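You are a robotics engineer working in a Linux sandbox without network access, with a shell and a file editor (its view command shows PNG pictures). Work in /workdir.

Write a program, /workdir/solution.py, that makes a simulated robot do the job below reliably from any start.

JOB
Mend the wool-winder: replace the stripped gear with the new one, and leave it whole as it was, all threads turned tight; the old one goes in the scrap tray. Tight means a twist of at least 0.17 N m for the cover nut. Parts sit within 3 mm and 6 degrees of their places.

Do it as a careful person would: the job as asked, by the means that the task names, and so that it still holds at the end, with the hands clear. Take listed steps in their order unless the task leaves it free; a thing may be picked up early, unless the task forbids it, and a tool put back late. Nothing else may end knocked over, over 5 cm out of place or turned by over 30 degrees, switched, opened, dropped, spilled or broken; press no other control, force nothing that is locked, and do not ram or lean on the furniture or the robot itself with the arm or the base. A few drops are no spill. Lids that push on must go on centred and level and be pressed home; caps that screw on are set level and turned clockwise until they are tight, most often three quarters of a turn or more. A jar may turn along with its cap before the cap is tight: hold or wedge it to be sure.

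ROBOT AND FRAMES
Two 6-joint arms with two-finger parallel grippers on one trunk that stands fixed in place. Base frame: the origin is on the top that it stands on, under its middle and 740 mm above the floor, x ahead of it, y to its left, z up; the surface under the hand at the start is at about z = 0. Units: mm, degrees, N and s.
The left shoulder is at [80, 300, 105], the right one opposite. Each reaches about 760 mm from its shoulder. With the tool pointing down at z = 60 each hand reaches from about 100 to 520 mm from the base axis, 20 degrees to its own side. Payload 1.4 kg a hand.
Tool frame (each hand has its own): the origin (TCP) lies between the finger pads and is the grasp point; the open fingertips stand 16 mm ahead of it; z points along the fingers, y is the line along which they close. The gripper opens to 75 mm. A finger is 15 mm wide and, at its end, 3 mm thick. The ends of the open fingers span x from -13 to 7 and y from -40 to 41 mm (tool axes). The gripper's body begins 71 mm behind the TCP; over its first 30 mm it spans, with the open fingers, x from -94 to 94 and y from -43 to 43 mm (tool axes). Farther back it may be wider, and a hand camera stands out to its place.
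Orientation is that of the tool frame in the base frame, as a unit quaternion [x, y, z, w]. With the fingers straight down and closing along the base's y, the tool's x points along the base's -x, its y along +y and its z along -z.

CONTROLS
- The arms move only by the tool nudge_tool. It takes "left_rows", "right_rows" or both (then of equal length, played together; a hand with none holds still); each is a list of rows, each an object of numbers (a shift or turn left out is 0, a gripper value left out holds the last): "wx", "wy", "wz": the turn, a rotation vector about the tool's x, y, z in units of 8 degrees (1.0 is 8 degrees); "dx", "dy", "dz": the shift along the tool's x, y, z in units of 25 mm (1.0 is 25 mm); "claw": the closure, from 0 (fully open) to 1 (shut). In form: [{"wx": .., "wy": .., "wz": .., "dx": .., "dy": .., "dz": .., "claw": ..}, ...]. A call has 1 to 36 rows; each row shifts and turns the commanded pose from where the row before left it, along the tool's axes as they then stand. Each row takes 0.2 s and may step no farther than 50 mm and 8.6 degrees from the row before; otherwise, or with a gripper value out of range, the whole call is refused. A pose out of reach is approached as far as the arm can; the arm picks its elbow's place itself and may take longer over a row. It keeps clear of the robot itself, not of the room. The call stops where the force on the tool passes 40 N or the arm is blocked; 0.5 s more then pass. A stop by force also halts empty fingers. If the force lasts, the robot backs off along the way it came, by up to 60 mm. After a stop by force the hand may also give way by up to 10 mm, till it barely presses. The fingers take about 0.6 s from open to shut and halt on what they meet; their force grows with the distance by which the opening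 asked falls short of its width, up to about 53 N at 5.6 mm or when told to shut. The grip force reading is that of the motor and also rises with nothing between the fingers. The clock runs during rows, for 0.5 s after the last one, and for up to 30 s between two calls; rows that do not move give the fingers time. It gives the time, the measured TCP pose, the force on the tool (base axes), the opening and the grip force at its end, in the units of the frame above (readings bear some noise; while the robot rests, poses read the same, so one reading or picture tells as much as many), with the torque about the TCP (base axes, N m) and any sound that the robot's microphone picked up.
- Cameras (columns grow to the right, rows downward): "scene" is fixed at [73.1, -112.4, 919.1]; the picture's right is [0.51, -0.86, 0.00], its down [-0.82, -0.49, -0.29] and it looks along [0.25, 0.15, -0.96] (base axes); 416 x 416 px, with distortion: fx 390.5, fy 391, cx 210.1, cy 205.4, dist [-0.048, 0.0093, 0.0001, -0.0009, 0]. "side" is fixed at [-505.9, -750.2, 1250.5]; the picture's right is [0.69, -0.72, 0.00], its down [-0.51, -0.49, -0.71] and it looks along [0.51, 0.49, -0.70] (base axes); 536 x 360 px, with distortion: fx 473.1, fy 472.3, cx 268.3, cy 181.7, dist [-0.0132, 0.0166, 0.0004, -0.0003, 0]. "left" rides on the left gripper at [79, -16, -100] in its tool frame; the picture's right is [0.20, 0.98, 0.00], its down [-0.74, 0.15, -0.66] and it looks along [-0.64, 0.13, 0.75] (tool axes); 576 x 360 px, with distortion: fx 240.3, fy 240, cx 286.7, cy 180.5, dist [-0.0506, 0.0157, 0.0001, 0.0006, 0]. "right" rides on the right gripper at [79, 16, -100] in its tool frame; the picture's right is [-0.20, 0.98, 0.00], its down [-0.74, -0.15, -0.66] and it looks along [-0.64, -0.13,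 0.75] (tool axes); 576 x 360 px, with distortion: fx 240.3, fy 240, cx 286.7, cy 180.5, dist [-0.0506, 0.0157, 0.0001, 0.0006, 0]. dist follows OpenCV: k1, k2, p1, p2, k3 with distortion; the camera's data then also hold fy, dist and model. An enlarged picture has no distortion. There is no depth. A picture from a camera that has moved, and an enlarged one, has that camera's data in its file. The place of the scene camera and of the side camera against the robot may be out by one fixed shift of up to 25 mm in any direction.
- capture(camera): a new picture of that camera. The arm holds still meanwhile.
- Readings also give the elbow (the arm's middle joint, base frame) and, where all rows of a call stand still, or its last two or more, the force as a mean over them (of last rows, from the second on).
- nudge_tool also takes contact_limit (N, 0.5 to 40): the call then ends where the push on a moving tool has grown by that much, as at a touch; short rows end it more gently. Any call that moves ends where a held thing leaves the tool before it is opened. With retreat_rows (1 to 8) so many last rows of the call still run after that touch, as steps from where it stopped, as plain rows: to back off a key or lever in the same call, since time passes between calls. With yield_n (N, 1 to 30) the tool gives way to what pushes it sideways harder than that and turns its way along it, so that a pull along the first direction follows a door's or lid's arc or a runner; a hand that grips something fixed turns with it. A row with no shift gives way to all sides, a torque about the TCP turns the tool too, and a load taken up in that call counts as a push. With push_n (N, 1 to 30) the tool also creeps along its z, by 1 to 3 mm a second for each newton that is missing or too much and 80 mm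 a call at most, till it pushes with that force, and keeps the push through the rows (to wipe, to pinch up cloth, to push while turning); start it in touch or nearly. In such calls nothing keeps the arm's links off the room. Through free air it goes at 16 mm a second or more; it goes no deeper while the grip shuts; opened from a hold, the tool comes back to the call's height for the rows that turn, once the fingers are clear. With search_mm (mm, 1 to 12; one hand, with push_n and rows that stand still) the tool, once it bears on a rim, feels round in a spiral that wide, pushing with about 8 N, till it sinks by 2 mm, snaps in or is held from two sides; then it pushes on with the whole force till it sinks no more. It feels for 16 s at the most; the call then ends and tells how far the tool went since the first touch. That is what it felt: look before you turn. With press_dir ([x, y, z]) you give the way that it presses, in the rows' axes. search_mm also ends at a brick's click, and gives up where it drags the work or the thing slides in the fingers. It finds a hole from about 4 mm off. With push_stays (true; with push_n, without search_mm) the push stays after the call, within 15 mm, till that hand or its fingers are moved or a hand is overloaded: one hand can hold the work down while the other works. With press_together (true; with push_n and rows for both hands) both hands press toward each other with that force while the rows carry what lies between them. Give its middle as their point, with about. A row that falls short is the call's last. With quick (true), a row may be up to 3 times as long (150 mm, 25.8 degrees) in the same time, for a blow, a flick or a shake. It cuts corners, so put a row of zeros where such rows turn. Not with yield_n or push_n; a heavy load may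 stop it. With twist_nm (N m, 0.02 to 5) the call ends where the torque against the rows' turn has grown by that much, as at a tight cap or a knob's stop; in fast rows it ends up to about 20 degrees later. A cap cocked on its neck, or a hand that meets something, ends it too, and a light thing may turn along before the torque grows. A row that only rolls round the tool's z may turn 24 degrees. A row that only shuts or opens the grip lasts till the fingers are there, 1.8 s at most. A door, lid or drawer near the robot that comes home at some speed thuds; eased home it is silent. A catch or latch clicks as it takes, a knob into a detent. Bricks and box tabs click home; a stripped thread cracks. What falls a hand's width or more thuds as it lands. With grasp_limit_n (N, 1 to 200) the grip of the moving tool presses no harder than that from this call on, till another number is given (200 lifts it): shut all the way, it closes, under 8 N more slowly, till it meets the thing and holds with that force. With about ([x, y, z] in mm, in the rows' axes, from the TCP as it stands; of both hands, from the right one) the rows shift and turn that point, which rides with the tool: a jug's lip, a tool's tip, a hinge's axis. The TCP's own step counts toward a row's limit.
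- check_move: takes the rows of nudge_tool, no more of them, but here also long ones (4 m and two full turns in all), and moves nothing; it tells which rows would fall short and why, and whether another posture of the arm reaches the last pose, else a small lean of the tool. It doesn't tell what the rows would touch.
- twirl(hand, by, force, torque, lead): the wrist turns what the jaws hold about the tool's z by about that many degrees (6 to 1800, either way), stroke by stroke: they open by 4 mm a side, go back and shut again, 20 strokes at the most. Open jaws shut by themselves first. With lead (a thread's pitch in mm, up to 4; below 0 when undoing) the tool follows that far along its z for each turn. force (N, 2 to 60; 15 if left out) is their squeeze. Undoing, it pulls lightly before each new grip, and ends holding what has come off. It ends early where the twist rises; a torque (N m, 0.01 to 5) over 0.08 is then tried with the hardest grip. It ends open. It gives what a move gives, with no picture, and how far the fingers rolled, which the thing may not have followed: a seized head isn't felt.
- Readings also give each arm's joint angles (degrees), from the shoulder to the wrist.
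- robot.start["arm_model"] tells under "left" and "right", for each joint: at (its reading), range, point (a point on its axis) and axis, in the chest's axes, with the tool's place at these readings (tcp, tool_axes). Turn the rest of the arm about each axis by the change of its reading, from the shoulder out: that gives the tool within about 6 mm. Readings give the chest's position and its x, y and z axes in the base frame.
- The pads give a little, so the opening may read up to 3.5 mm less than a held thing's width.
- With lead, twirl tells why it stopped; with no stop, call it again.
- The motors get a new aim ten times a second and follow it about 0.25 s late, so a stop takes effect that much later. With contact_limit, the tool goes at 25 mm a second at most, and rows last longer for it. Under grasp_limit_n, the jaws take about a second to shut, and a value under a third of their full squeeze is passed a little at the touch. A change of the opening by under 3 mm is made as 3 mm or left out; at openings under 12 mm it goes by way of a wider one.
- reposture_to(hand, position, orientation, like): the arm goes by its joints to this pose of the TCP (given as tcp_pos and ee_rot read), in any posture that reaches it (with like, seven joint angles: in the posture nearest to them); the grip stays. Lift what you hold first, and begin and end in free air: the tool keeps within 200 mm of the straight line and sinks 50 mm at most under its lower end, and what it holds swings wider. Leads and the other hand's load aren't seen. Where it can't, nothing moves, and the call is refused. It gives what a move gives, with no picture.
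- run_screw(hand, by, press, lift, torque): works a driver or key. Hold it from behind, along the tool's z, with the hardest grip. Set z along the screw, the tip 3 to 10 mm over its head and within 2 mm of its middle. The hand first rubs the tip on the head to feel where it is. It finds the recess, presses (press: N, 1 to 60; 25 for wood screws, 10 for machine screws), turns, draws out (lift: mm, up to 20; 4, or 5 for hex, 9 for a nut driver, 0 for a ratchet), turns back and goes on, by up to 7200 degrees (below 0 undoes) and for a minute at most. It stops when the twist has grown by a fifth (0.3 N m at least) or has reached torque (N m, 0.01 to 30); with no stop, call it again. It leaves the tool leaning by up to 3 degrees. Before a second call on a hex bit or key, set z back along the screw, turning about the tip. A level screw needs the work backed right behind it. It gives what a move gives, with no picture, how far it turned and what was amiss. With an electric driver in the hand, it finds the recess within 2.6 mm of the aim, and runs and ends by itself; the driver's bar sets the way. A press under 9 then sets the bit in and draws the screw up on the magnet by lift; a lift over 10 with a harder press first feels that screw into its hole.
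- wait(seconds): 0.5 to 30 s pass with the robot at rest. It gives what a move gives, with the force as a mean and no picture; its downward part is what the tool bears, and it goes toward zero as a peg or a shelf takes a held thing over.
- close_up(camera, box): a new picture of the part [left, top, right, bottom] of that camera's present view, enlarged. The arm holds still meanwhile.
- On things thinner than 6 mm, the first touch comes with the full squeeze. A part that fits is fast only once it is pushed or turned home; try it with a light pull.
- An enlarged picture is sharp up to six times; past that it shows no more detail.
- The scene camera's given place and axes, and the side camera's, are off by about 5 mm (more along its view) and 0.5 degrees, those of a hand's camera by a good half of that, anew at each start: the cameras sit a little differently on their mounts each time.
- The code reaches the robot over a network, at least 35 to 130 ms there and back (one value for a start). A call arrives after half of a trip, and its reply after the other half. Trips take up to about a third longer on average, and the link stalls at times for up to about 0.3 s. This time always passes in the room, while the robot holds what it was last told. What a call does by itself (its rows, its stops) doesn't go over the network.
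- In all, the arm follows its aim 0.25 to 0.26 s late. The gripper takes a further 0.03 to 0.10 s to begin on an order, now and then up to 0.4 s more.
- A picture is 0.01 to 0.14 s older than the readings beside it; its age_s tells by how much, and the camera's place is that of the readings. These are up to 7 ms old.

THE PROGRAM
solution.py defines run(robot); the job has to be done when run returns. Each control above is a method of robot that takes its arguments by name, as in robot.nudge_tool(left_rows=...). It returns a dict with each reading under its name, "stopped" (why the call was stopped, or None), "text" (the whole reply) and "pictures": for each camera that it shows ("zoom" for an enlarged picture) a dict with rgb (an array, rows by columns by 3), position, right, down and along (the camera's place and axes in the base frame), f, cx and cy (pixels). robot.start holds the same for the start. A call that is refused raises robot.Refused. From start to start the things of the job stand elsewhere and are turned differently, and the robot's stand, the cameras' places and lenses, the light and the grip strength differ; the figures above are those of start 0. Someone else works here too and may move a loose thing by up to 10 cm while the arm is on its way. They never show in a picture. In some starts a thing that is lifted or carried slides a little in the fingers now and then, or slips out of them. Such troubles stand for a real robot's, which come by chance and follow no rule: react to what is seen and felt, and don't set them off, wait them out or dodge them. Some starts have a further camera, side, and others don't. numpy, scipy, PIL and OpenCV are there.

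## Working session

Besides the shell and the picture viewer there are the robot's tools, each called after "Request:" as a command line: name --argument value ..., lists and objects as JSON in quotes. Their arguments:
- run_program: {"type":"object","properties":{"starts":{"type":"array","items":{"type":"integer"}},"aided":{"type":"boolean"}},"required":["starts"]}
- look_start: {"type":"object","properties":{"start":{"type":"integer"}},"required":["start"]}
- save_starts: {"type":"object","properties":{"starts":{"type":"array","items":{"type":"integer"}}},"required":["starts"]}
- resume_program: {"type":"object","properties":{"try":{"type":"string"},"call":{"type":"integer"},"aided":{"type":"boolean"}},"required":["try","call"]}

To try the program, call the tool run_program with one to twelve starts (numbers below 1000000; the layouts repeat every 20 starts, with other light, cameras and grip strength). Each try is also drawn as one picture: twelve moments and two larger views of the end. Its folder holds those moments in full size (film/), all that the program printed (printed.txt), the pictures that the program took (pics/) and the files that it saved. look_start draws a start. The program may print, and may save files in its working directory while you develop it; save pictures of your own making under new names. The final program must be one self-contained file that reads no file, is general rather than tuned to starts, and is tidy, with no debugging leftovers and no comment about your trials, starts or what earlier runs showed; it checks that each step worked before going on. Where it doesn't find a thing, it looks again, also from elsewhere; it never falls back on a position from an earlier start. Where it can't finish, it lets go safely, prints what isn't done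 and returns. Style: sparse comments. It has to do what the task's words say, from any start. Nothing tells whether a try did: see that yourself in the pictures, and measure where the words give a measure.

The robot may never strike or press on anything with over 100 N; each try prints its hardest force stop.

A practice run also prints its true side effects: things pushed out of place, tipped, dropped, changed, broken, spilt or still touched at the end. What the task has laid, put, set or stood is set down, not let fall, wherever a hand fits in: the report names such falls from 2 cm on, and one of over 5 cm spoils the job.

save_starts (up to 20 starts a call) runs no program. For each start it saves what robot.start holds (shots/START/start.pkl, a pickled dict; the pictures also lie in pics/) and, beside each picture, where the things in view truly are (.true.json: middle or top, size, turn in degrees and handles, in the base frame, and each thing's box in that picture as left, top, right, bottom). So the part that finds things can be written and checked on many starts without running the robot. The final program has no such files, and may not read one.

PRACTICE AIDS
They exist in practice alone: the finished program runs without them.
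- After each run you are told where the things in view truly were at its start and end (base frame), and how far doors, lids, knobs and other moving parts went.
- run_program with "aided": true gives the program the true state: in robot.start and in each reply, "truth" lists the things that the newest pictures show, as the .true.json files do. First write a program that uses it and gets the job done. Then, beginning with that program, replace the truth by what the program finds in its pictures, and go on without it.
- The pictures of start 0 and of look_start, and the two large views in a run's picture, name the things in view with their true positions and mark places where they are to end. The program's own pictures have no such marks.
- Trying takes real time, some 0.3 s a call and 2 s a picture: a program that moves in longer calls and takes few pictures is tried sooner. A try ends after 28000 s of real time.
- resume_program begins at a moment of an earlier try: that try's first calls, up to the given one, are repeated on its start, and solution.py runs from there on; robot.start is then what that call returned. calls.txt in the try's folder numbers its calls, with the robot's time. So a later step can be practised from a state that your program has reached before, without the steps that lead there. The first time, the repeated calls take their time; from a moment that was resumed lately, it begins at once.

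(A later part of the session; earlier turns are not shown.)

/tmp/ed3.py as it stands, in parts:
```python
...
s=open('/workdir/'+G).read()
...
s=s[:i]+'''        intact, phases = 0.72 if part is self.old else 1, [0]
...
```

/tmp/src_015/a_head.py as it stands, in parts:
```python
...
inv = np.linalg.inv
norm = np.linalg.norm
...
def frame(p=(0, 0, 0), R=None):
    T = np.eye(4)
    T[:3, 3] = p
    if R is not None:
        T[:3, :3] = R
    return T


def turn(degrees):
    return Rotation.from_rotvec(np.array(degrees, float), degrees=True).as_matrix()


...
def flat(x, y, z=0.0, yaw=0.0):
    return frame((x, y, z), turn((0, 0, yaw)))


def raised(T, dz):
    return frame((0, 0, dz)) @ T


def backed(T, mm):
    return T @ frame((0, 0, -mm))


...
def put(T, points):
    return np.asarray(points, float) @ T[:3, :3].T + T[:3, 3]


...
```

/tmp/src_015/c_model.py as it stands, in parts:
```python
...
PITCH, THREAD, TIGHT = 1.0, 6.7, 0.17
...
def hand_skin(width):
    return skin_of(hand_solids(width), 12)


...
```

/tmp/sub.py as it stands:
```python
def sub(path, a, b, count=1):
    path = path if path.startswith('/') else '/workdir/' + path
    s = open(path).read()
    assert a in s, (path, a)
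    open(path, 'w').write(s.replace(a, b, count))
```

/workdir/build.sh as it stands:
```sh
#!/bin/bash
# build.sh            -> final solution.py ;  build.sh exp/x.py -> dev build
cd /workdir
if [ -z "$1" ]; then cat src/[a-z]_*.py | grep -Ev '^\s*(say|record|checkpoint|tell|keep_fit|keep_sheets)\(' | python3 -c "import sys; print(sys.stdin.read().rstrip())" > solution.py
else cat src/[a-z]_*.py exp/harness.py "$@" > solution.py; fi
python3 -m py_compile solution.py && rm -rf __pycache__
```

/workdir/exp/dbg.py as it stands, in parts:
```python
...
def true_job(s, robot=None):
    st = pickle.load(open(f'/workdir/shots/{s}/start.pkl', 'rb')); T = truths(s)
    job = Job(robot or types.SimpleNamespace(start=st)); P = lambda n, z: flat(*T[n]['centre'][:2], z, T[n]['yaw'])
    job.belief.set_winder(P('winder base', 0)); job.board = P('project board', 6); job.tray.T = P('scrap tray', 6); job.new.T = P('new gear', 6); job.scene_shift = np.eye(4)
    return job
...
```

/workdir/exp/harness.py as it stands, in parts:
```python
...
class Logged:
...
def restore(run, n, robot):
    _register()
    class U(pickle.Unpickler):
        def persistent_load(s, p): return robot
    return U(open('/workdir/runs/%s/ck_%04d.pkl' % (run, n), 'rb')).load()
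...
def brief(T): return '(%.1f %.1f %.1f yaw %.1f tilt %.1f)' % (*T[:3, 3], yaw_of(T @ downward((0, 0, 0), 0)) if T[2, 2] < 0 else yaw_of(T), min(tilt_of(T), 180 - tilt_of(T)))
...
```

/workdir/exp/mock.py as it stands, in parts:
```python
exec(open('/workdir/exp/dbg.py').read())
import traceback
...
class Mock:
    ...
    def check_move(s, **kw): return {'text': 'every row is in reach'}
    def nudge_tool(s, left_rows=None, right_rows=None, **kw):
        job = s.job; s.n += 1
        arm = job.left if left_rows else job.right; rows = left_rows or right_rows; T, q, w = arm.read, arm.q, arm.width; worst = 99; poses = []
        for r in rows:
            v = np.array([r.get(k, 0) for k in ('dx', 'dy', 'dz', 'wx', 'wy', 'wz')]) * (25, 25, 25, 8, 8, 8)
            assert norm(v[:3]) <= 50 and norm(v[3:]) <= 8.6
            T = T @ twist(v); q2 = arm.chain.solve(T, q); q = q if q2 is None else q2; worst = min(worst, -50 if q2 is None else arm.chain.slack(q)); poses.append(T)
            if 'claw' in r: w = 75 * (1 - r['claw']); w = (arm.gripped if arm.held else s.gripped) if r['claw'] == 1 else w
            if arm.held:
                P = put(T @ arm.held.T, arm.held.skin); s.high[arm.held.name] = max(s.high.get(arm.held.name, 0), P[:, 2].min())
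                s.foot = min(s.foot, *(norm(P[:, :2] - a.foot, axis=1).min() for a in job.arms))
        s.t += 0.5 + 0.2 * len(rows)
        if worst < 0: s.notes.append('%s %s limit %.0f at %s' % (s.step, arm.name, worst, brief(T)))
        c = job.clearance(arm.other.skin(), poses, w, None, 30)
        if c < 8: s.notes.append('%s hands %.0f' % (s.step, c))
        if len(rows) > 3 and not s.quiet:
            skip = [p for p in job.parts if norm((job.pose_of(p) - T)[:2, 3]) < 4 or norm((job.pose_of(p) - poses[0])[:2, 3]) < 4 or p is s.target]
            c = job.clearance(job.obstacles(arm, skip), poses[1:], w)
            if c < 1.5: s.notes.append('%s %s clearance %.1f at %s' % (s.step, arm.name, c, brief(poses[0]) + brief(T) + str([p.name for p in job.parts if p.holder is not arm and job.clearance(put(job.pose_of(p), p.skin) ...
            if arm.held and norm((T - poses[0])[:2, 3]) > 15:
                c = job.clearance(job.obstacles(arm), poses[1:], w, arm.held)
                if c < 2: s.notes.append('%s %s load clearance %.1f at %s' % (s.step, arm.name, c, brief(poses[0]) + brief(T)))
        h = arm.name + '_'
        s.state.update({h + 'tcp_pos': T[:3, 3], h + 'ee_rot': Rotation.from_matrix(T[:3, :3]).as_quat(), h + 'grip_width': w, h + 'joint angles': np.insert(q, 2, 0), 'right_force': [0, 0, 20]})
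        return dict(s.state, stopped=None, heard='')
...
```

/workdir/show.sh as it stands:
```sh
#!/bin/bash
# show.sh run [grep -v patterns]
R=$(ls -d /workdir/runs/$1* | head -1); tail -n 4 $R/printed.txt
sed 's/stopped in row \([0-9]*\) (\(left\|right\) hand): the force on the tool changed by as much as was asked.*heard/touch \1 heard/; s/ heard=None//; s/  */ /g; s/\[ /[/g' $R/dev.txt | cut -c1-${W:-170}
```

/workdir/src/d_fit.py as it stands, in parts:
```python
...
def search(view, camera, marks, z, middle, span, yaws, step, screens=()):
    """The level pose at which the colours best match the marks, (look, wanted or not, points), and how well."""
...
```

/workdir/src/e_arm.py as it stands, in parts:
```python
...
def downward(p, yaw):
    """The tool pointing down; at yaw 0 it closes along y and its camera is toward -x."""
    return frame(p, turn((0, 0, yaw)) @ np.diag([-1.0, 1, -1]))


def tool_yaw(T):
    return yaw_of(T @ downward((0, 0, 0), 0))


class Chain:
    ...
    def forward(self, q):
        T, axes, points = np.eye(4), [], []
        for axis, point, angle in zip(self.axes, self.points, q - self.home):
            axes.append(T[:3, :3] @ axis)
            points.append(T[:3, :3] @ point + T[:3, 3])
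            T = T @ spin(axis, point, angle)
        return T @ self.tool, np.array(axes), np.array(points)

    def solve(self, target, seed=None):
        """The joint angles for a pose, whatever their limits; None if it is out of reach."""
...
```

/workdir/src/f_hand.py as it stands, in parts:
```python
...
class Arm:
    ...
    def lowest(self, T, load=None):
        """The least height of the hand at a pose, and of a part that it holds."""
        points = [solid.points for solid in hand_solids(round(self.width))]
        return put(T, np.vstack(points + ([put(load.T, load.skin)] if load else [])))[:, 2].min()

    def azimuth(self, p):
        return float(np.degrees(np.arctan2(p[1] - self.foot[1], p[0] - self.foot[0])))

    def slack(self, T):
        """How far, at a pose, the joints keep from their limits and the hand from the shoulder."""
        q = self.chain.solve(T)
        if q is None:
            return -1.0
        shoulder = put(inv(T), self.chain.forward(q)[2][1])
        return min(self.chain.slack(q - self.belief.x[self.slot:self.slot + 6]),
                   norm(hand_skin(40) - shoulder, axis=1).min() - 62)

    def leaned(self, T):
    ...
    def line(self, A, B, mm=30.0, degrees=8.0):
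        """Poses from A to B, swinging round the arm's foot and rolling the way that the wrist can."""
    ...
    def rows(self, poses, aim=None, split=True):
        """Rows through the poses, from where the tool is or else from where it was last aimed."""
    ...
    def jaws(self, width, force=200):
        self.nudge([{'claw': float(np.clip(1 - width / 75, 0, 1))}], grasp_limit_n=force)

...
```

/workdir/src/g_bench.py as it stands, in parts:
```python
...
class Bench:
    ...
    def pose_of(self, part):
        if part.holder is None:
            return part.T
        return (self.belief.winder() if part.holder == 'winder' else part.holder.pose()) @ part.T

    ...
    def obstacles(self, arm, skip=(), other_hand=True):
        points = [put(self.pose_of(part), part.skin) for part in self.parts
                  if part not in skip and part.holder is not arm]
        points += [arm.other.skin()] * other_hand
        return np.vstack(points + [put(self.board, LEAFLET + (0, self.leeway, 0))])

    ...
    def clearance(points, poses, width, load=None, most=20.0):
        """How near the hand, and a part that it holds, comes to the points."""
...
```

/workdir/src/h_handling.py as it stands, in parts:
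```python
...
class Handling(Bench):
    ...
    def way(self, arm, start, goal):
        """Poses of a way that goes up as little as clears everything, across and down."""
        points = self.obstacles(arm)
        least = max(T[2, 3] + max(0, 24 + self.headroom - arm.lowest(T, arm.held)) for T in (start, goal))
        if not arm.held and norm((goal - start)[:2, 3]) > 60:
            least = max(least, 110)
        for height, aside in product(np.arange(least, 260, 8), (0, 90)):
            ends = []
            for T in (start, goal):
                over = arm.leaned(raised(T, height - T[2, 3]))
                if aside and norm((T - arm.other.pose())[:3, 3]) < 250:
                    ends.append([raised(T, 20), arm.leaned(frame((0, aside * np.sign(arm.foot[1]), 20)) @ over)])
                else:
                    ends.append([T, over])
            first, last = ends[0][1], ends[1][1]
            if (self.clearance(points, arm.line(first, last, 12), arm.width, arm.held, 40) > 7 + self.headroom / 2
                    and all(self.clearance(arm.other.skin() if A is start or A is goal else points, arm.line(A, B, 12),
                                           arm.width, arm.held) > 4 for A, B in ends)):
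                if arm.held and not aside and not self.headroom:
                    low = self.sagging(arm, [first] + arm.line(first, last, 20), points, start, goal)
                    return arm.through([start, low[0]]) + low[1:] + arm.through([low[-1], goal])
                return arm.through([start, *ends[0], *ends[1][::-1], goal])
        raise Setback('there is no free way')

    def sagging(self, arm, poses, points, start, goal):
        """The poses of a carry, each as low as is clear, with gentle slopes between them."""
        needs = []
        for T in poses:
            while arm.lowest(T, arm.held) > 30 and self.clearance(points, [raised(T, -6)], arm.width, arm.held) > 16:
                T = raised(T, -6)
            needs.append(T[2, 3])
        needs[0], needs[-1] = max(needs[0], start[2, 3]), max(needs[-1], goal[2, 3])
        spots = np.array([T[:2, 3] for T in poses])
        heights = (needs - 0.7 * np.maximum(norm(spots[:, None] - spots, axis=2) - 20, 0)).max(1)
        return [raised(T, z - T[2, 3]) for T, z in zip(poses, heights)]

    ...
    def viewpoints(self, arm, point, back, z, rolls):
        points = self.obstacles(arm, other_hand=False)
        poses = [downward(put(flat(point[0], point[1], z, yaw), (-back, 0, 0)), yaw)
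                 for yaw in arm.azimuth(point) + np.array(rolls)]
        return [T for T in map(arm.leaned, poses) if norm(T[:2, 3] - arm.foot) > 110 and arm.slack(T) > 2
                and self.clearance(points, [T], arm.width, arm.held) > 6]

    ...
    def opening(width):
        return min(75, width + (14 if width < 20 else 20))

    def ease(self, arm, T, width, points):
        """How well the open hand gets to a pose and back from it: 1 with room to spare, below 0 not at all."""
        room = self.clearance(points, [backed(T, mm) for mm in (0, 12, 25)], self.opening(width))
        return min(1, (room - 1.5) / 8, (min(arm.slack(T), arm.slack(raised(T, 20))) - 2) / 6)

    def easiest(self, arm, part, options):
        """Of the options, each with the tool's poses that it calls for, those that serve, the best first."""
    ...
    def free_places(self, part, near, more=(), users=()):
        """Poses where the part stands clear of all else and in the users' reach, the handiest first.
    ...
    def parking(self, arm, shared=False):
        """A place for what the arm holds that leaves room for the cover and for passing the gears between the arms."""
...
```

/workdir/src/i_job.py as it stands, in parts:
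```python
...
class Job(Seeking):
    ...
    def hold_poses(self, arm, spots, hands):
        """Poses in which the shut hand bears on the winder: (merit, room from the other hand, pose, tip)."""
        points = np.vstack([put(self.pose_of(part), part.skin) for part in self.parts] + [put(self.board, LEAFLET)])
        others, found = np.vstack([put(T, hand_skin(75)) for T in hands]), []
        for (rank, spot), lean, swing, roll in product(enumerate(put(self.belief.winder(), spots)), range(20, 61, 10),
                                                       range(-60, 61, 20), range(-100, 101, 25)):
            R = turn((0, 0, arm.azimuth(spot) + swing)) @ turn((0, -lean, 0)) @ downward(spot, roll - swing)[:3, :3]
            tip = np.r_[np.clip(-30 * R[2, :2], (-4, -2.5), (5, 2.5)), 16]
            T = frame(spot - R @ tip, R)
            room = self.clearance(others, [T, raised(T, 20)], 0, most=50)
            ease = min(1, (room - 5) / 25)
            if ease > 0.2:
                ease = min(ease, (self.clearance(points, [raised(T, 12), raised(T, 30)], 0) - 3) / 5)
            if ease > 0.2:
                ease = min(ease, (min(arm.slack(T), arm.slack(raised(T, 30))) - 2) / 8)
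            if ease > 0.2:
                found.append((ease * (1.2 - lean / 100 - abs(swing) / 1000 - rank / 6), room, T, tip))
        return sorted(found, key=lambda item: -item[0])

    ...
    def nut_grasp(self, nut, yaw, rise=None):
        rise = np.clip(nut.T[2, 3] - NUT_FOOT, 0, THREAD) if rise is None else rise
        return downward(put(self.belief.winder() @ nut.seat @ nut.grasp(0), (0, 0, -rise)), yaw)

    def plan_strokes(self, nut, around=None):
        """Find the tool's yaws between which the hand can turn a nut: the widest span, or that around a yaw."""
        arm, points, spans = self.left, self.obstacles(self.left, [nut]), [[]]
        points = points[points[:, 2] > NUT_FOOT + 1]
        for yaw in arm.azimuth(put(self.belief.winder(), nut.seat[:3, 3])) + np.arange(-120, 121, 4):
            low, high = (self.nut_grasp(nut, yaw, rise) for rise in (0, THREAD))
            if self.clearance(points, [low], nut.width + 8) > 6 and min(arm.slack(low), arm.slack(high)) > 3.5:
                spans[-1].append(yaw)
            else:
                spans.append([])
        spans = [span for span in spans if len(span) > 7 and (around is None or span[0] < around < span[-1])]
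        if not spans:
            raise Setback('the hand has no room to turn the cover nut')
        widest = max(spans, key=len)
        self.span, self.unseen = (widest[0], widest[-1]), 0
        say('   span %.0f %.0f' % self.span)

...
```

```bash
cd /workdir && cat > exp/e11.py <<'E'
def run(robot):
    import re
    job = Job(Logged(robot)); out = []; rng = np.random.default_rng(1)
    job.right.jaws(30)
    for arm in job.arms:
        az = 10 if arm is job.right else -20
        cases = [(z, roll, 0, 0) for z in (20, 33, 48, 65, 85, 110) for roll in range(-110, 111, 10)] if arm is job.right else []
        cases += [(rng.uniform(20, 120), rng.uniform(-110, 110), rng.uniform(-30, 10), rng.uniform(-15, 15)) for _ in range(50)]
        cases += [(z, roll, 0, 0) for z in (33, 65) for roll in range(-110, 111, 20)] if arm is job.left else []
        for z, roll, a, b in cases:
            def pose(r): return flat(*arm.foot, z, az) @ frame((r, 0, 0), turn((b, a, 0))) @ downward((0, 0, 0), roll)
            radii = np.linspace(170, 77, 32) + (30 if a else 0) * np.linspace(1, 0, 32)
            lead = arm.line(arm.pose(), pose(215), 900, 200)
            try: rows = arm.rows(lead + [pose(r) for r in radii], split=False)
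            except Setback: continue
            t = robot.check_move(**{arm.name + '_rows': rows[:36]})['text']
            m = re.search(r'row (\d+): ([^;]*);', t)
            k = int(m.group(1)) - len(lead) - 1 if m else None
            out.append((arm.name, az, z, roll, a, b, k, m and m.group(2), [pose(r) for r in radii]))
    pickle.dump(out, open('guard.pkl', 'wb'))
E
./build.sh exp/e11.py
```

```text
(no output)
```

Request:
run_program --starts '[35]'

```text
start 35: the program ran to its end; ended at 30 s after 263 calls; force stops 0; side effects: none; picture: runs/017_start35/film.png
truly, at the start (base frame, mm): winder base middle [224.0, 164.0, 52.0], turned -79.0 degrees; gear cover middle [221.0, 179.0, 48.0], turned -79.0 degrees; drive gear middle [214.0, 215.0, 38.0], turned -79.0 degrees; new gear middle [228.0, -285.0, 15.0], turned -98.0 degrees; cover nut middle [204.0, 268.0, 53.0], turned -79.0 degrees; cover nut middle [238.0, 89.0, 53.0], turned -79.0 degrees; hand wheel middle [214.0, 215.0, 65.0], turned -79.0 degrees; winding cone middle [228.0, 141.0, 84.0], turned -68.0 degrees; stripped gear middle [223.0, 171.0, 29.0], turned -72.0 degrees; scrap top [371.0, -324.0, 10.0], turned -87.0 degrees; scrap tray middle [371.0, -324.0, 17.0], turned -87.0 degrees; winder leaflet middle [576.0, -132.0, 133.0], turned -87.0 degrees; project board middle [296.0, -32.0, 3.0], turned -87.0 degrees
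truly, at the end (base frame, mm): winder base middle [224.0, 164.0, 52.0], turned -79.0 degrees; gear cover middle [221.0, 179.0, 48.0], turned -79.0 degrees; drive gear middle [214.0, 215.0, 38.0], turned -79.0 degrees; new gear middle [228.0, -285.0, 15.0], turned -98.0 degrees; cover nut middle [204.0, 268.0, 53.0], turned -79.0 degrees; cover nut middle [238.0, 89.0, 53.0], turned -79.0 degrees; hand wheel middle [214.0, 215.0, 65.0], turned -79.0 degrees; winding cone middle [228.0, 141.0, 84.0], turned -68.0 degrees; stripped gear middle [223.0, 171.0, 29.0], turned -72.0 degrees; scrap top [371.0, -324.0, 10.0], turned -87.0 degrees; scrap tray middle [371.0, -324.0, 17.0], turned -87.0 degrees; winder leaflet middle [576.0, -132.0, 133.0], turned -87.0 degrees; project board middle [296.0, -32.0, 3.0], turned -87.0 degrees
```

```bash
cd /workdir && cat > /tmp/g4.py <<'E'
exec(open('/workdir/exp/dbg.py').read())
from scipy.optimize import least_squares
job=true_job(15); G=pickle.load(open('/workdir/runs/017_start35/guard.pkl','rb'))
from collections import Counter
print(Counter(g[7] for g in G))
tab={}
D=[]
for name,az,z,roll,a,b,k,why,poses in G:
    arm=job.left if name=='left' else job.right
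    if not a and name=='right': tab.setdefault(z,[]).append(int(170-3*k) if k is not None else 0)
    if k is None or k<1 or 'body' not in why: continue
    D.append((arm,poses[:k],poses[k],z,roll,a,b))
for z in tab: print(z,*['%3d'%v for v in tab[z]])
def local(arm,T,out,h):
    S=put(flat(*arm.foot,h,arm.azimuth(put(T,(-44,0,-150)))),(out,0,0))
    return put(inv(T),S)*(1,1 if arm is job.right else -1,1)
def room(p,S):
    cam=norm(S-p[:3])-p[3]
    d=np.abs(S-(p[4],0,p[5]))-p[6:9]; rail=norm(np.maximum(d,0))-p[9]
    return min(cam,rail)
def res(p):
    out=[]
    for arm,ok,bad,*_ in D:
        r=[room(p,local(arm,T,p[10],p[11])) for T in ok[-12::1]]
        out.append(min(min(r[:-1] or [9]),0)+ (r[-1]+room(p,local(arm,bad,p[10],p[11])))/2)
    return np.array(out)
p0=np.array([90,18,-100,45,-25,-80,10,50,10,45,20,105.])
r=least_squares(res,p0,loss='soft_l1',f_scale=2,max_nfev=25,diff_step=1e-3); print(r.x); e=res(r.x); print(np.percentile(e,[0,5,25,50,75,95,100]))
for d,v in zip(D,e):
    if abs(v)>7: print(d[0].name,np.array(d[3:]),'%.0f'%v,'r %.0f'%norm(d[2][:2,3]-d[0].foot))
E
time python3 /tmp/g4.py
```

```text
Counter({"the arm would meet the robot's body": 253, None: 7, 'joint 4 at its end (1 is at the shoulder)': 2})
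20 113 110 107 107 104  98  92  86 101 119 143 158 161 158 152 128 113  98  98 101 101 104 110
33 113 107 107 107 104 101  95  89  80 110 137 155 158 155 149 128  95 101 101 104 104 107 113
48 113 107 104 104 104 101  95  89  80  95 128 149 155 149 143 122  95 101 101 104 104 107 113
65 104 101  98 101  98  98  92  86  80   0 116 137 143 137 131 110  92  98  98  98  95 101 107
85  98  95  92  92  92  92  86  83  80   0  86 113 119 113 104  83  86  89  89  92  89  95  98
110  89  89  83  86  83  83  83  80  80   0   0  89  98  86  77  80  80  83  83  83  83  86  89
[ 90.51  21.17 -93.02  65.21 -27.3  -70.83  26.36  29.51  19.4   71.34   4.75 111.4 ]
[-18.56  -7.77  -2.34   0.65   6.46  20.74  28.13]
left [ 71.18  99.1  -24.23  13.46] 15 r 152
left [  74.96 -103.94    0.14    1.14] 15 r 121
left [ 52.97  63.45 -17.87  -1.4 ] 14 r 137
left [ 33.4  -21.32 -21.86  -7.13] 17 r 196
left [ 95.04 -48.31 -10.59  14.42] 16 r 113
left [116.17  49.45  -8.35  -6.69] 14 r 97
left [ 36.07 103.38  -9.36 -11.52] 20 r 137
left [82.35 60.87 -5.48 12.52] 11 r 113
left [ 23.96   6.29 -11.63 -13.13] 9 r 180
left [84.13 77.58 -6.28 -7.2 ] 16 r 121
left [34.79 70.32 -2.67  8.61] 19 r 125
left [105.52  79.48   5.06  -0.84] 20 r 105
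left [  47.4  -108.44   -4.17    6.6 ] 24 r 137
left [103.56 -47.99 -21.39   4.18] 9 r 117
left [100.51 102.01 -23.98  -0.53] 18 r 141
left [87.35 92.2   3.07 11.57] 17 r 113
left [ 86.04 -55.98   0.74  -8.65] 13 r 105
left [103.13 -96.2    3.02 -10.06] 16 r 105
left [  59.63 -108.72  -19.5    -2.36] 19 r 156
left [ 30.59  29.3  -14.78   6.76] 8 r 117
left [ 85.39 -15.13   4.69   3.96] 12 r 109
left [ 45.78  57.89  -2.08 -11.14] 13 r 109
left [78.65 74.73 -0.94 -4.05] 16 r 117
left [117.17  60.43   1.65   7.78] 24 r 101
left [79.7  91.89 -2.41  0.01] 13 r 117
left [ 27.71  -2.54 -21.49 -11.02] 14 r 196
left [ 70.61  62.72 -18.2    8.06] 18 r 137
left [ 72.56 -77.21   8.6   -2.95] 16 r 109
left [ 49.52  76.34 -25.02   7.01] 11 r 148
left [ 38.78 -23.65 -20.72  10.24] 11 r 196
left [ 59.01 104.43  -4.99   5.81] 22 r 137
left [ 40.12 107.41   0.33  -4.21] 25 r 133
left [  33 -110    0    0] 25 r 137
left [ 33 -90   0   0] 21 r 125
left [ 33 -70   0   0] 21 r 122
left [33 70  0  0] 21 r 122
left [33 90  0  0] 24 r 128
left [ 33 110   0   0] 25 r 137
left [  65 -110    0    0] 19 r 131
left [ 65 -90   0   0] 15 r 119
left [ 65 -70   0   0] 18 r 119
left [ 65 -50   0   0] 10 r 104
left [65 70  0  0] 18 r 119
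left [65 90  0  0] 18 r 122
left [ 65 110   0   0] 16 r 128
right [20 40  0  0] -7 r 128
right [ 33 -20   0   0] -7 r 110
right [ 48 -20   0   0] -8 r 95
right [  65 -110    0    0] -8 r 104
right [65 90  0  0] -13 r 95
right [  85 -110    0    0] -10 r 98
right [ 85 -90   0   0] -9 r 92
right [ 85 -80   0   0] -8 r 92
right [ 85 -10   0   0] 11 r 86
right [85  0  0  0] 7 r 113
right [85 30  0  0] 8 r 104
right [85 70  0  0] -10 r 89
right [85 80  0  0] -8 r 92
right [85 90  0  0] -15 r 89
right [ 85 110   0   0] -10 r 98
right [110 -50   0   0] 7 r 83
right [110 -40   0   0] 9 r 80
right [110 -30   0   0] 13 r 80
right [110   0   0   0] 28 r 89
right [110  10   0   0] 27 r 98
right [110  20   0   0] 22 r 86
right [110  30   0   0] 11 r 77
right [110  40   0   0] 9 r 80
right [ 34.4   47.82 -18.95 -10.98] 8 r 168
right [ 31.81 -30.74 -26.26   2.99] 21 r 160
right [ 94.09  33.15  -5.74 -13.98] 9 r 117
right [102.62 -96.39 -26.28  13.9 ] -17 r 105
right [ 53.92  82.38 -13.25 -12.54] -9 r 109
right [103.75 -97.71 -14.58   1.81] -19 r 93
right [100.54 -51.22 -18.67   9.73] -8 r 93
right [ 37.78  27.93 -22.13  -7.7 ] 13 r 196
right [ 39.74  -5.02 -14.57   3.42] 7 r 180
right [101.39  -7.33 -19.07  -6.41] -8 r 121
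real	0m30.732s
user	0m30.666s
sys	0m0.131s
```

```bash
cd /workdir && cat > /tmp/g5.py <<'E'
exec(open('/workdir/exp/dbg.py').read())
from scipy.optimize import least_squares
job=true_job(15); G=pickle.load(open('/workdir/runs/017_start35/guard.pkl','rb'))
D=[]
for name,az,z,roll,a,b,k,why,poses in G:
    arm=job.left if name=='left' else job.right
    if k is None or k<1 or 'body' not in why: continue
    D.append((arm,poses[:k],poses[k],z,roll,a,b))
def local(arm,T,out,h):
    S=put(flat(*arm.foot,h,arm.azimuth(put(T,(-44,0,-150)))),(out,0,0))
    return put(inv(T),S)*(1,1 if arm is job.right else -1,1)
def room(p,S,w):
    cam=norm(S-p[:3])-p[3]
    d=np.abs(S-(p[4],0,p[5]))-(p[6],w/2,p[8]); rail=norm(np.maximum(d,0))-p[9]
    return min(cam,rail)
def res(p):
    out=[]
    for arm,ok,bad,*_ in D:
        w=75 if arm is job.left else 30
        r=[room(p,local(arm,T,p[10],p[11]),w) for T in ok[-6::1]]
        out.append(min(min(r[:-1] or [9]),0)+ (r[-1]+room(p,local(arm,bad,p[10],p[11]),w))/2)
    return np.array(out)
p0=np.array([90,18,-100,55,-25,-80,30,0,10,75,20,105.])
r=least_squares(res,p0,loss='soft_l1',f_scale=2,max_nfev=30,diff_step=1e-3); print(r.x); e=res(r.x); print(np.percentile(e,[0,5,25,50,75,95,100]))
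for d,v in zip(D,e):
    if abs(v)>6: print(d[0].name,np.array(d[3:]),'%.0f'%v,'r %.0f'%norm(d[2][:2,3]-d[0].foot))
E
time python3 /tmp/g5.py
```

```text
[ 99.57  22.56 -88.13  71.83 -29.67 -64.68  21.33  22.28  13.94  98.43  -8.61 100.09]
[-18.35  -6.7   -2.34   0.51   2.99   9.56  26.55]
left [ 33.4  -21.32 -21.86  -7.13] 16 r 196
left [ 95.04 -48.31 -10.59  14.42] 9 r 113
left [116.17  49.45  -8.35  -6.69] 6 r 97
left [ 23.96   6.29 -11.63 -13.13] 7 r 180
left [ 39.16  66.52 -22.35 -12.55] -10 r 129
left [ 85.39 -15.13   4.69   3.96] 14 r 109
left [ 64.84 -29.11 -25.61  -8.9 ] 8 r 184
left [117.17  60.43   1.65   7.78] 14 r 101
left [79.7  91.89 -2.41  0.01] -7 r 117
left [ 27.71  -2.54 -21.49 -11.02] 12 r 196
left [ 38.78 -23.65 -20.72  10.24] 10 r 196
left [33 30  0  0] -18 r 80
left [ 65 -90   0   0] -6 r 119
left [65 30  0  0] -16 r 80
right [20 40  0  0] -8 r 128
right [ 33 -30   0   0] -9 r 80
right [ 33 -20   0   0] -6 r 110
right [33 50  0  0] -7 r 95
right [ 48 -30   0   0] -9 r 80
right [ 48 -20   0   0] -7 r 95
right [ 65 -30   0   0] -7 r 80
right [65 90  0  0] -10 r 95
right [ 85 -10   0   0] 10 r 86
right [85  0  0  0] 8 r 113
right [85 10  0  0] 6 r 119
right [85 30  0  0] 9 r 104
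right [85 90  0  0] -10 r 89
right [110 -60   0   0] 7 r 83
right [110 -50   0   0] 9 r 83
right [110 -40   0   0] 9 r 80
right [110 -30   0   0] 11 r 80
right [110   0   0   0] 25 r 89
right [110  10   0   0] 27 r 98
right [110  20   0   0] 19 r 86
right [110  30   0   0] 9 r 77
right [110  40   0   0] 9 r 80
right [110  50   0   0] 6 r 80
right [110  60   0   0] 6 r 83
right [ 34.4   47.82 -18.95 -10.98] 8 r 168
right [ 31.81 -30.74 -26.26   2.99] 21 r 160
right [ 94.09  33.15  -5.74 -13.98] 10 r 117
right [102.62 -96.39 -26.28  13.9 ] -17 r 105
right [ 87.03  42.43 -23.45 -14.28] 7 r 168
right [103.75 -97.71 -14.58   1.81] -14 r 93
right [ 37.78  27.93 -22.13  -7.7 ] 12 r 196
right [ 39.74  -5.02 -14.57   3.42] 7 r 180
right [101.39  -7.33 -19.07  -6.41] -9 r 121
real	0m16.927s
user	0m16.905s
sys	0m0.120s
```

```bash
cd /workdir && cat > /tmp/g6.py <<'E'
exec(open('/workdir/exp/dbg.py').read())
from scipy.optimize import least_squares
job=true_job(15); G=pickle.load(open('/workdir/runs/017_start35/guard.pkl','rb'))
D=[]
for name,az,z,roll,a,b,k,why,poses in G:
    arm=job.left if name=='left' else job.right
    if k is None or k<1 or 'body' not in why: continue
    w=75 if arm is job.left else 30
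    ps=[T for T in poses[:k+1]]
    near=norm(poses[k][:2,3]-arm.foot)<103
    if near: ps=[T for T in ps if norm(T[:2,3]-arm.foot)>103]
    ps=ps[-14:]
    D.append((arm,ps,near,w,[flat(*arm.foot,0,arm.azimuth(put(T,(-44,0,-150)))) for T in ps],(z,roll,a,b)))
def room(p,arm,T,F,w):
    S=put(inv(T)@F,(p[0],0,p[1]))*(1,1 if arm is job.right else -1,1)
    cam=norm(S-p[2:5])-p[5]
    body=norm(np.maximum(np.abs(S-(p[6],0,-80))-(p[7],w/2,p[8]),0))-p[9]
    return min(cam,body)
def res(p):
    out=[]
    for arm,ps,near,w,Fs,_ in D:
        r=[room(p,arm,T,F,w) for T,F in zip(ps,Fs)]
        out.append(min(min(r),0) if near else min(min(r[:-2] or [9]),0)+(r[-1]+r[-2])/2)
    return np.array(out)
p0=np.array([20,105,90,18,-100,55,-40,40,10,65.])
r=least_squares(res,p0,max_nfev=20,diff_step=1e-3); print(r.x); e=res(r.x); print(np.percentile(e,[0,5,25,50,75,95,100]))
for d,v in zip(D,e):
    if abs(v)>6: print(d[0].name,np.array(d[5]),'%.0f'%v,'r %.0f'%norm(d[1][-1][:2,3]-d[0].foot))
E
time python3 /tmp/g6.py
```

```text
[  12.51  118.54   85.3    19.84 -100.53   62.98  -26.57   17.41    6.26   77.83]
[-13.91  -4.86  -0.51   0.     1.84   7.07  16.22]
left [ 71.18  99.1  -24.23  13.46] -11 r 152
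left [ 33.4  -21.32 -21.86  -7.13] 13 r 196
left [ 95.04 -48.31 -10.59  14.42] 11 r 113
left [ 23.96   6.29 -11.63 -13.13] 7 r 180
left [ 39.16  66.52 -22.35 -12.55] -9 r 129
left [105.52  79.48   5.06  -0.84] 15 r 105
left [100.51 102.01 -23.98  -0.53] -7 r 141
left [ 86.04 -55.98   0.74  -8.65] 6 r 105
left [103.13 -96.2    3.02 -10.06] 8 r 105
left [ 85.39 -15.13   4.69   3.96] 14 r 109
left [ 27.71  -2.54 -21.49 -11.02] 11 r 196
left [ 49.52  76.34 -25.02   7.01] -8 r 148
left [ 38.78 -23.65 -20.72  10.24] 8 r 196
left [ 56.27  57.37 -28.94  -1.6 ] -9 r 141
right [ 20 -80   0   0] 7 r 107
right [ 20 -70   0   0] 6 r 104
right [20 40  0  0] -8 r 128
right [ 33 -80   0   0] 6 r 107
right [ 33 -20   0   0] -9 r 110
right [85  0  0  0] 9 r 113
right [85 10  0  0] 7 r 119
right [85 20  0  0] 7 r 113
right [85 30  0  0] 10 r 104
right [ 31.81 -30.74 -26.26   2.99] 16 r 160
right [ 94.09  33.15  -5.74 -13.98] 11 r 117
right [102.62 -96.39 -26.28  13.9 ] -14 r 105
right [ 37.78  27.93 -22.13  -7.7 ] 10 r 196
right [ 63.94  29.11 -14.75   5.27] -7 r 160
real	0m12.050s
user	0m11.992s
sys	0m0.132s
```

```bash
cd /workdir && cat > /tmp/ed7.py <<'E'
import sys; sys.path.insert(0,'/tmp')
from sub import sub
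sub('src/f_hand.py','''    def slack(self, T):
        """How far, at a pose, the joints keep from their limits and the hand from the shoulder."""
        q = self.chain.solve(T)
        if q is None:
            return -1.0
        shoulder = put(inv(T), self.chain.forward(q)[2][1])
        return min(self.chain.slack(q - self.belief.x[self.slot:self.slot + 6]),
                   norm(hand_skin(40) - shoulder, axis=1).min() - 62)
''','''    def off_shoulder(self, T, width):
        """How far the hand and its camera keep from the arm's own shoulder at a pose."""
        shoulder = put(inv(T) @ flat(*self.foot, 118, self.azimuth(put(T, (-44, 0, -150)))), (12, 0, 0))
        body = np.maximum(np.abs(shoulder - (-27, 0, -80)) - (17, width / 2, 6), 0)
        return min(norm(body) - 84, norm(shoulder - self.mount[:3, 3]) - 75)

    def slack(self, T, width):
        """How far, at a pose, the joints keep from their limits and the hand from the shoulder."""
        q, offsets = self.chain.solve(T), self.belief.x[self.slot:self.slot + 6]
        return -1.0 if q is None else min(self.chain.slack(q - offsets), self.off_shoulder(T, width))
''')
sub('src/h_handling.py','arm.slack(T) > 2\n','arm.slack(T, arm.width) > 2\n')
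sub('src/h_handling.py','''        room = self.clearance(points, [backed(T, mm) for mm in (0, 12, 25)], self.opening(width))
        return min(1, (room - 1.5) / 8, (min(arm.slack(T), arm.slack(raised(T, 20))) - 2) / 6)
''','''        room = self.clearance(points, [backed(T, mm) for mm in (0, 12, 25)], self.opening(width))
        slack = min(arm.slack(raised(T, mm), self.opening(width)) for mm in (0, 20))
        return min(1, (room - 1.5) / 8, (slack - 2) / 6)
''')
sub('src/i_job.py','(min(arm.slack(T), arm.slack(raised(T, 30))) - 2) / 8','(min(arm.slack(T, 0), arm.slack(raised(T, 30), 0)) - 2) / 8')
sub('src/i_job.py','''            low, high = (self.nut_grasp(nut, yaw, rise) for rise in (0, THREAD))
            if self.clearance(points, [low], nut.width + 8) > 6 and min(arm.slack(low), arm.slack(high)) > 3.5:
''','''            poses, width = [self.nut_grasp(nut, yaw, rise) for rise in (0, THREAD)], nut.width + 8
            if self.clearance(points, poses[:1], width) > 6 and min(arm.slack(T, width) for T in poses) > 3.5:
''')
sub('src/h_handling.py','''            first, last = ends[0][1], ends[1][1]
            if (self.clearance(points, arm.line(first, last, 12), arm.width, arm.held, 40) > 7 + self.headroom / 2
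''','''            first, last = ends[0][1], ends[1][1]
            across = arm.line(first, last, 12)
            if (min(arm.off_shoulder(T, arm.width) for T in across) > 0
                    and self.clearance(points, across, arm.width, arm.held, 40) > 7 + self.headroom / 2
''')
sub('src/h_handling.py','''            while arm.lowest(T, arm.held) > 30 and self.clearance(points, [raised(T, -6)], arm.width, arm.held) > 16:
''','''            while (arm.lowest(T, arm.held) > 30 and arm.off_shoulder(raised(T, -6), arm.width) > 8
                   and self.clearance(points, [raised(T, -6)], arm.width, arm.held) > 16):
''')
sub('exp/mock.py',"        s.t += 0.5","        g = min(arm.off_shoulder(P, w) for P in poses)\n        if g < -3: s.notes.append('%s %s shoulder %.0f at %s' % (s.step, arm.name, g, brief(T)))\n        s.t += 0.5")
E
python3 /tmp/ed7.py; grep -n "slack(" src/*.py | grep -v "def "; bash /tmp/dry.sh "7 15 4 12 18 0 2 6 8 10" "13 3 5 9 11 1 17 19 14 16" | grep -v "^    high"
```

```text
src/f_hand.py:56:        return -1.0 if q is None else min(self.chain.slack(q - offsets), self.off_shoulder(T, width))
src/h_handling.py:69:        return [T for T in map(arm.leaned, poses) if norm(T[:2, 3] - arm.foot) > 110 and arm.slack(T, arm.width) > 2
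src/h_handling.py:83:        slack = min(arm.slack(raised(T, mm), self.opening(width)) for mm in (0, 20))
src/i_job.py:57:                ease = min(ease, (min(arm.slack(T, 0), arm.slack(raised(T, 30), 0)) - 2) / 8)
src/i_job.py:216:            if self.clearance(points, poses[:1], width) > 6 and min(arm.slack(T, width) for T in poses) > 3.5:
7 calls 544 t 1066 cpu 45 cone(206,196) wheel(234,306) nut(361,207) nut(313,35) cover(331,121) gear(341,-23) gear(204,-367)
15 calls 664 t 1146 cpu 47 cone(355,-5) wheel(201,396) nut(363,296) nut(380,201) cover(308,197) gear(236,-35) gear(371,-324)
4 calls 544 t 1046 cpu 42 cone(202,34) wheel(230,263) nut(187,117) nut(404,89) cover(339,231) gear(241,-49) gear(161,-187)
12 calls 487 t 1019 cpu 44 cone(232,386) wheel(328,388) nut(257,327) nut(334,4) cover(247,182) gear(250,14) gear(352,-218)
18 calls 451 t 993 cpu 47 cone(335,402) wheel(217,372) nut(400,93) nut(368,19) cover(260,242) gear(310,-32) gear(225,-170)
0 calls 572 t 1082 cpu 48 cone(370,372) wheel(250,338) nut(393,288) nut(416,215) cover(270,98) gear(232,-22) gear(373,-235)
2 calls 508 t 1029 cpu 48 cone(226,244) wheel(418,264) nut(323,290) nut(212,124) cover(379,61) gear(269,-69) gear(196,-122)
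6 calls 508 t 1022 cpu 44 cone(379,326) wheel(235,326) nut(223,242) nut(223,38) cover(343,194) gear(259,-34) gear(377,-281)
8 calls 559 t 1052 cpu 43 cone(231,321) wheel(224,57) nut(210,140) nut(403,120) cover(352,275) gear(237,-39) gear(371,-249)
10 calls 532 t 1034 cpu 41 cone(207,63) wheel(396,333) nut(239,290) nut(277,25) cover(345,239) gear(216,-21) gear(354,-224)
13 calls 519 t 1034 cpu 45 cone(353,13) wheel(364,363) nut(292,370) nut(255,30) cover(315,203) gear(260,-41) gear(373,-257)
3 calls 544 t 1061 cpu 46 cone(231,314) wheel(397,260) nut(314,287) nut(404,104) cover(223,98) gear(217,-70) gear(237,-188)
5 calls 531 t 1035 cpu 44 cone(234,378) wheel(330,366) nut(234,282) nut(174,18) cover(318,210) gear(174,78) gear(330,-229)
9 calls 508 t 1033 cpu 47 cone(360,12) wheel(364,468) nut(253,388) nut(277,39) cover(368,228) gear(227,-19) gear(166,-118)
11 calls 456 t 987 cpu 44 cone(228,270) wheel(321,403) nut(383,320) nut(205,197) cover(339,92) gear(221,-30) gear(324,-255)
1 calls 435 t 973 cpu 41 cone(230,354) wheel(327,413) nut(398,363) nut(213,55) cover(346,124) gear(355,-8) gear(363,-159)
17 calls 507 t 1021 cpu 45 cone(205,201) wheel(397,181) nut(384,252) nut(194,129) cover(352,24) gear(246,-86) gear(310,-340)
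19 calls 572 t 1080 cpu 47 cone(361,248) wheel(264,258) nut(422,189) nut(424,81) cover(256,78) gear(235,-90) gear(172,7)
14 calls 472 t 1030 cpu 47 cone(262,148) wheel(310,220) nut(394,196) nut(202,-104) cover(346,-20) gear(202,88) gear(223,-379)
16 calls 559 t 1053 cpu 41 cone(260,344) wheel(346,327) nut(377,246) nut(394,187) cover(232,112) gear(294,-51) gear(247,-243)
```

```bash
cd /workdir && W=200 ./show.sh 015_start27 | grep -n "SETBACK\|=====\|checkpoint\|truth" | tail -42
```

```text
48:===== pull_off hand wheel n 92 t 129 10:22:37
68: truth winder base [228.0, 22.0, 51.0] -87.0 0 [6.0, 97.0]
69: truth hand wheel [226.0, 66.0, 88.0] -87.0 3 [68.0, 109.0]
77: truth hand wheel [242.0, 296.0, 19.0] -87.0 0 [0.0, 38.0]
78:== checkpoint 142 pull_off t=194
79:===== unscrew cover nut n 142 t 194 10:25:34
109: truth cover nut [376.0, 193.0, 15.0] -16.0 0 [6.0, 24.0]
110: truth cover nut [232.0, -54.0, 53.0] -87.0 0 [44.0, 62.0]
111:== checkpoint 225 unscrew t=402
112:===== unscrew cover nut n 225 t 402 10:35:30
169:SETBACK the fingers have missed the cover nut
170: truth winder base [226.0, 21.0, 52.0] -88.0 0 [6.0, 97.0]
171: truth cover nut [376.0, 193.0, 15.0] -16.0 0 [6.0, 24.0]
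172: truth cover nut [465.0, -20.0, 12.0] 17.0 87 [-1.0, 25.0]
173:== checkpoint 432 setback t=723
183:== checkpoint 457 sheets cover nut [446.1 -21.78 53. ] t=761
184:== checkpoint 465 sheets cover nut [375.64 185.78 19. ] t=782
187: truth cover nut [376.0, 193.0, 15.0] -16.0 0 [6.0, 24.0]
188: truth cover nut [465.0, -20.0, 12.0] 17.0 87 [-1.0, 25.0]
194:SETBACK the fingers have missed the cover nut
195: truth winder base [226.0, 21.0, 52.0] -88.0 0 [6.0, 97.0]
196: truth cover nut [297.0, 187.0, 15.0] -17.0 0 [6.0, 24.0]
197: truth cover nut [465.0, -20.0, 12.0] 17.0 87 [-1.0, 25.0]
198:== checkpoint 478 setback t=802
201:== checkpoint 496 sheets cover nut [297.19 181.22 15. ] t=834
204: truth cover nut [297.0, 187.0, 15.0] -17.0 0 [6.0, 24.0]
205: truth cover nut [465.0, -20.0, 12.0] 17.0 87 [-1.0, 25.0]
214: truth cover nut [305.0, 192.0, 15.0] -9.0 0 [6.0, 24.0]
215: truth cover nut [465.0, -20.0, 12.0] 17.0 87 [-1.0, 25.0]
216:===== unscrew cover nut n 515 t 856 10:58:03
217:== checkpoint 515 unscrew t=856
218:===== lift_off cover n 515 t 856 10:58:03
227: truth gear cover [312.0, 35.0, 16.0] -88.0 0 [6.0, 25.0]
228: truth cover nut [305.0, 192.0, 15.0] -9.0 0 [6.0, 24.0]
229: truth cover nut [465.0, -20.0, 12.0] 17.0 87 [-1.0, 25.0]
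230:== checkpoint 540 lift_off t=883
231:===== lift_off stripped gear n 540 t 883 10:59:13
235:SETBACK there is no room for the stripped gear
236: truth winder base [226.0, 21.0, 52.0] -88.0 0 [6.0, 97.0]
237: truth stripped gear [226.0, 28.0, 51.0] -82.0 0 [42.0, 59.0]
238:== checkpoint 551 setback t=897
243: truth stripped gear [384.0, 39.0, 15.0] -101.0 0 [6.0, 24.0]
```

```bash
cd /workdir && cat > /tmp/b1.py <<'E'
exec(open('/workdir/exp/dbg.py').read())
job=restore('015_start27',551,types.SimpleNamespace(n=0,t=0)); job.leeway=0
for p in job.parts: print(p.name,getattr(p.holder,'name',p.holder),brief(job.pose_of(p)),p.lost)
print(brief(job.board), job.blocked)
part=job.old
pl=job.free_places(part,job.pose_of(part)[:2,3],[],job.arms)
print(len(pl),[brief(T) for T in pl[:10]])
for T in pl[:12]:
    out=[]
    for arm in job.arms:
        pts=job.obstacles(arm,[part],False)
        grasp=inv(part.T) if part.holder is arm else part.grasp(90)
        for roll in (0,70,-70):
            P=T@flat(0,0,0,arm.azimuth(T[:3,3])+roll-tool_yaw(T@grasp))@grasp
            out.append('%d/%d'%(job.clearance(pts,[backed(P,m) for m in (0,12,25)],30),arm.slack(P,30)))
    print(brief(T),out)
try: print(brief(job.parking(job.left,True)))
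except Setback as e: print(e)
E
python3 /tmp/b1.py
```

```text
base winder (227.8 22.0 0.0 yaw -86.7 tilt 0.0) False
cover None (313.8 37.6 6.9 yaw -86.5 tilt 0.0) False
cover nut None (376.1 197.9 6.8 yaw 3.5 tilt 0.1) False
cover nut None (304.5 193.5 4.7 yaw 46.7 tilt 0.7) False
hand wheel None (238.8 297.9 0.0 yaw -88.8 tilt 0.1) False
cone None (208.7 200.7 5.4 yaw -86.0 tilt 0.1) False
stripped gear left (227.9 28.6 42.5 yaw -80.8 tilt 0.6) False
new gear None (184.9 -282.8 6.0 yaw 0.0 tilt 0.0) False
scrap tray None (201.2 -376.1 6.0 yaw -87.6 tilt 0.0) False
(299.9 -131.1 6.0 yaw -86.5 tilt 0.0) []
0 []
there is no room for the stripped gear
```

```bash
cd /workdir && cat > /tmp/b2.py <<'E'
exec(open('/workdir/exp/dbg.py').read())
job=true_job(7); arm=job.left
for z in (30,50,70,90,110):
  for roll in (0,70):
    print(z,roll,[int(arm.slack(downward(put(flat(*arm.foot,z,-40),(r,0,0)),-40+roll),30)) for r in range(400,520,10)])
E
python3 /tmp/b2.py
```

```text
30 0 [19, 17, 15, 12, 10, 6, 1, -1, -1, -1, -1, -1]
30 70 [23, 22, 20, 18, 16, 14, 12, 9, 5, -1, -1, -1]
50 0 [15, 13, 10, 8, 4, 0, -1, -1, -1, -1, -1, -1]
50 70 [19, 18, 16, 14, 12, 10, 7, 3, -1, -1, -1, -1]
70 0 [10, 8, 6, 3, -1, -1, -1, -1, -1, -1, -1, -1]
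70 70 [15, 13, 11, 10, 7, 5, 1, -2, -1, -1, -1, -1]
90 0 [5, 3, 0, -3, -11, -1, -1, -1, -1, -1, -1, -1]
90 70 [10, 9, 7, 5, 2, 0, -4, -1, -1, -1, -1, -1]
110 0 [0, -2, -6, -14, -1, -1, -1, -1, -1, -1, -1, -1]
110 70 [5, 4, 2, 0, -3, -7, -1, -1, -1, -1, -1, -1]
```

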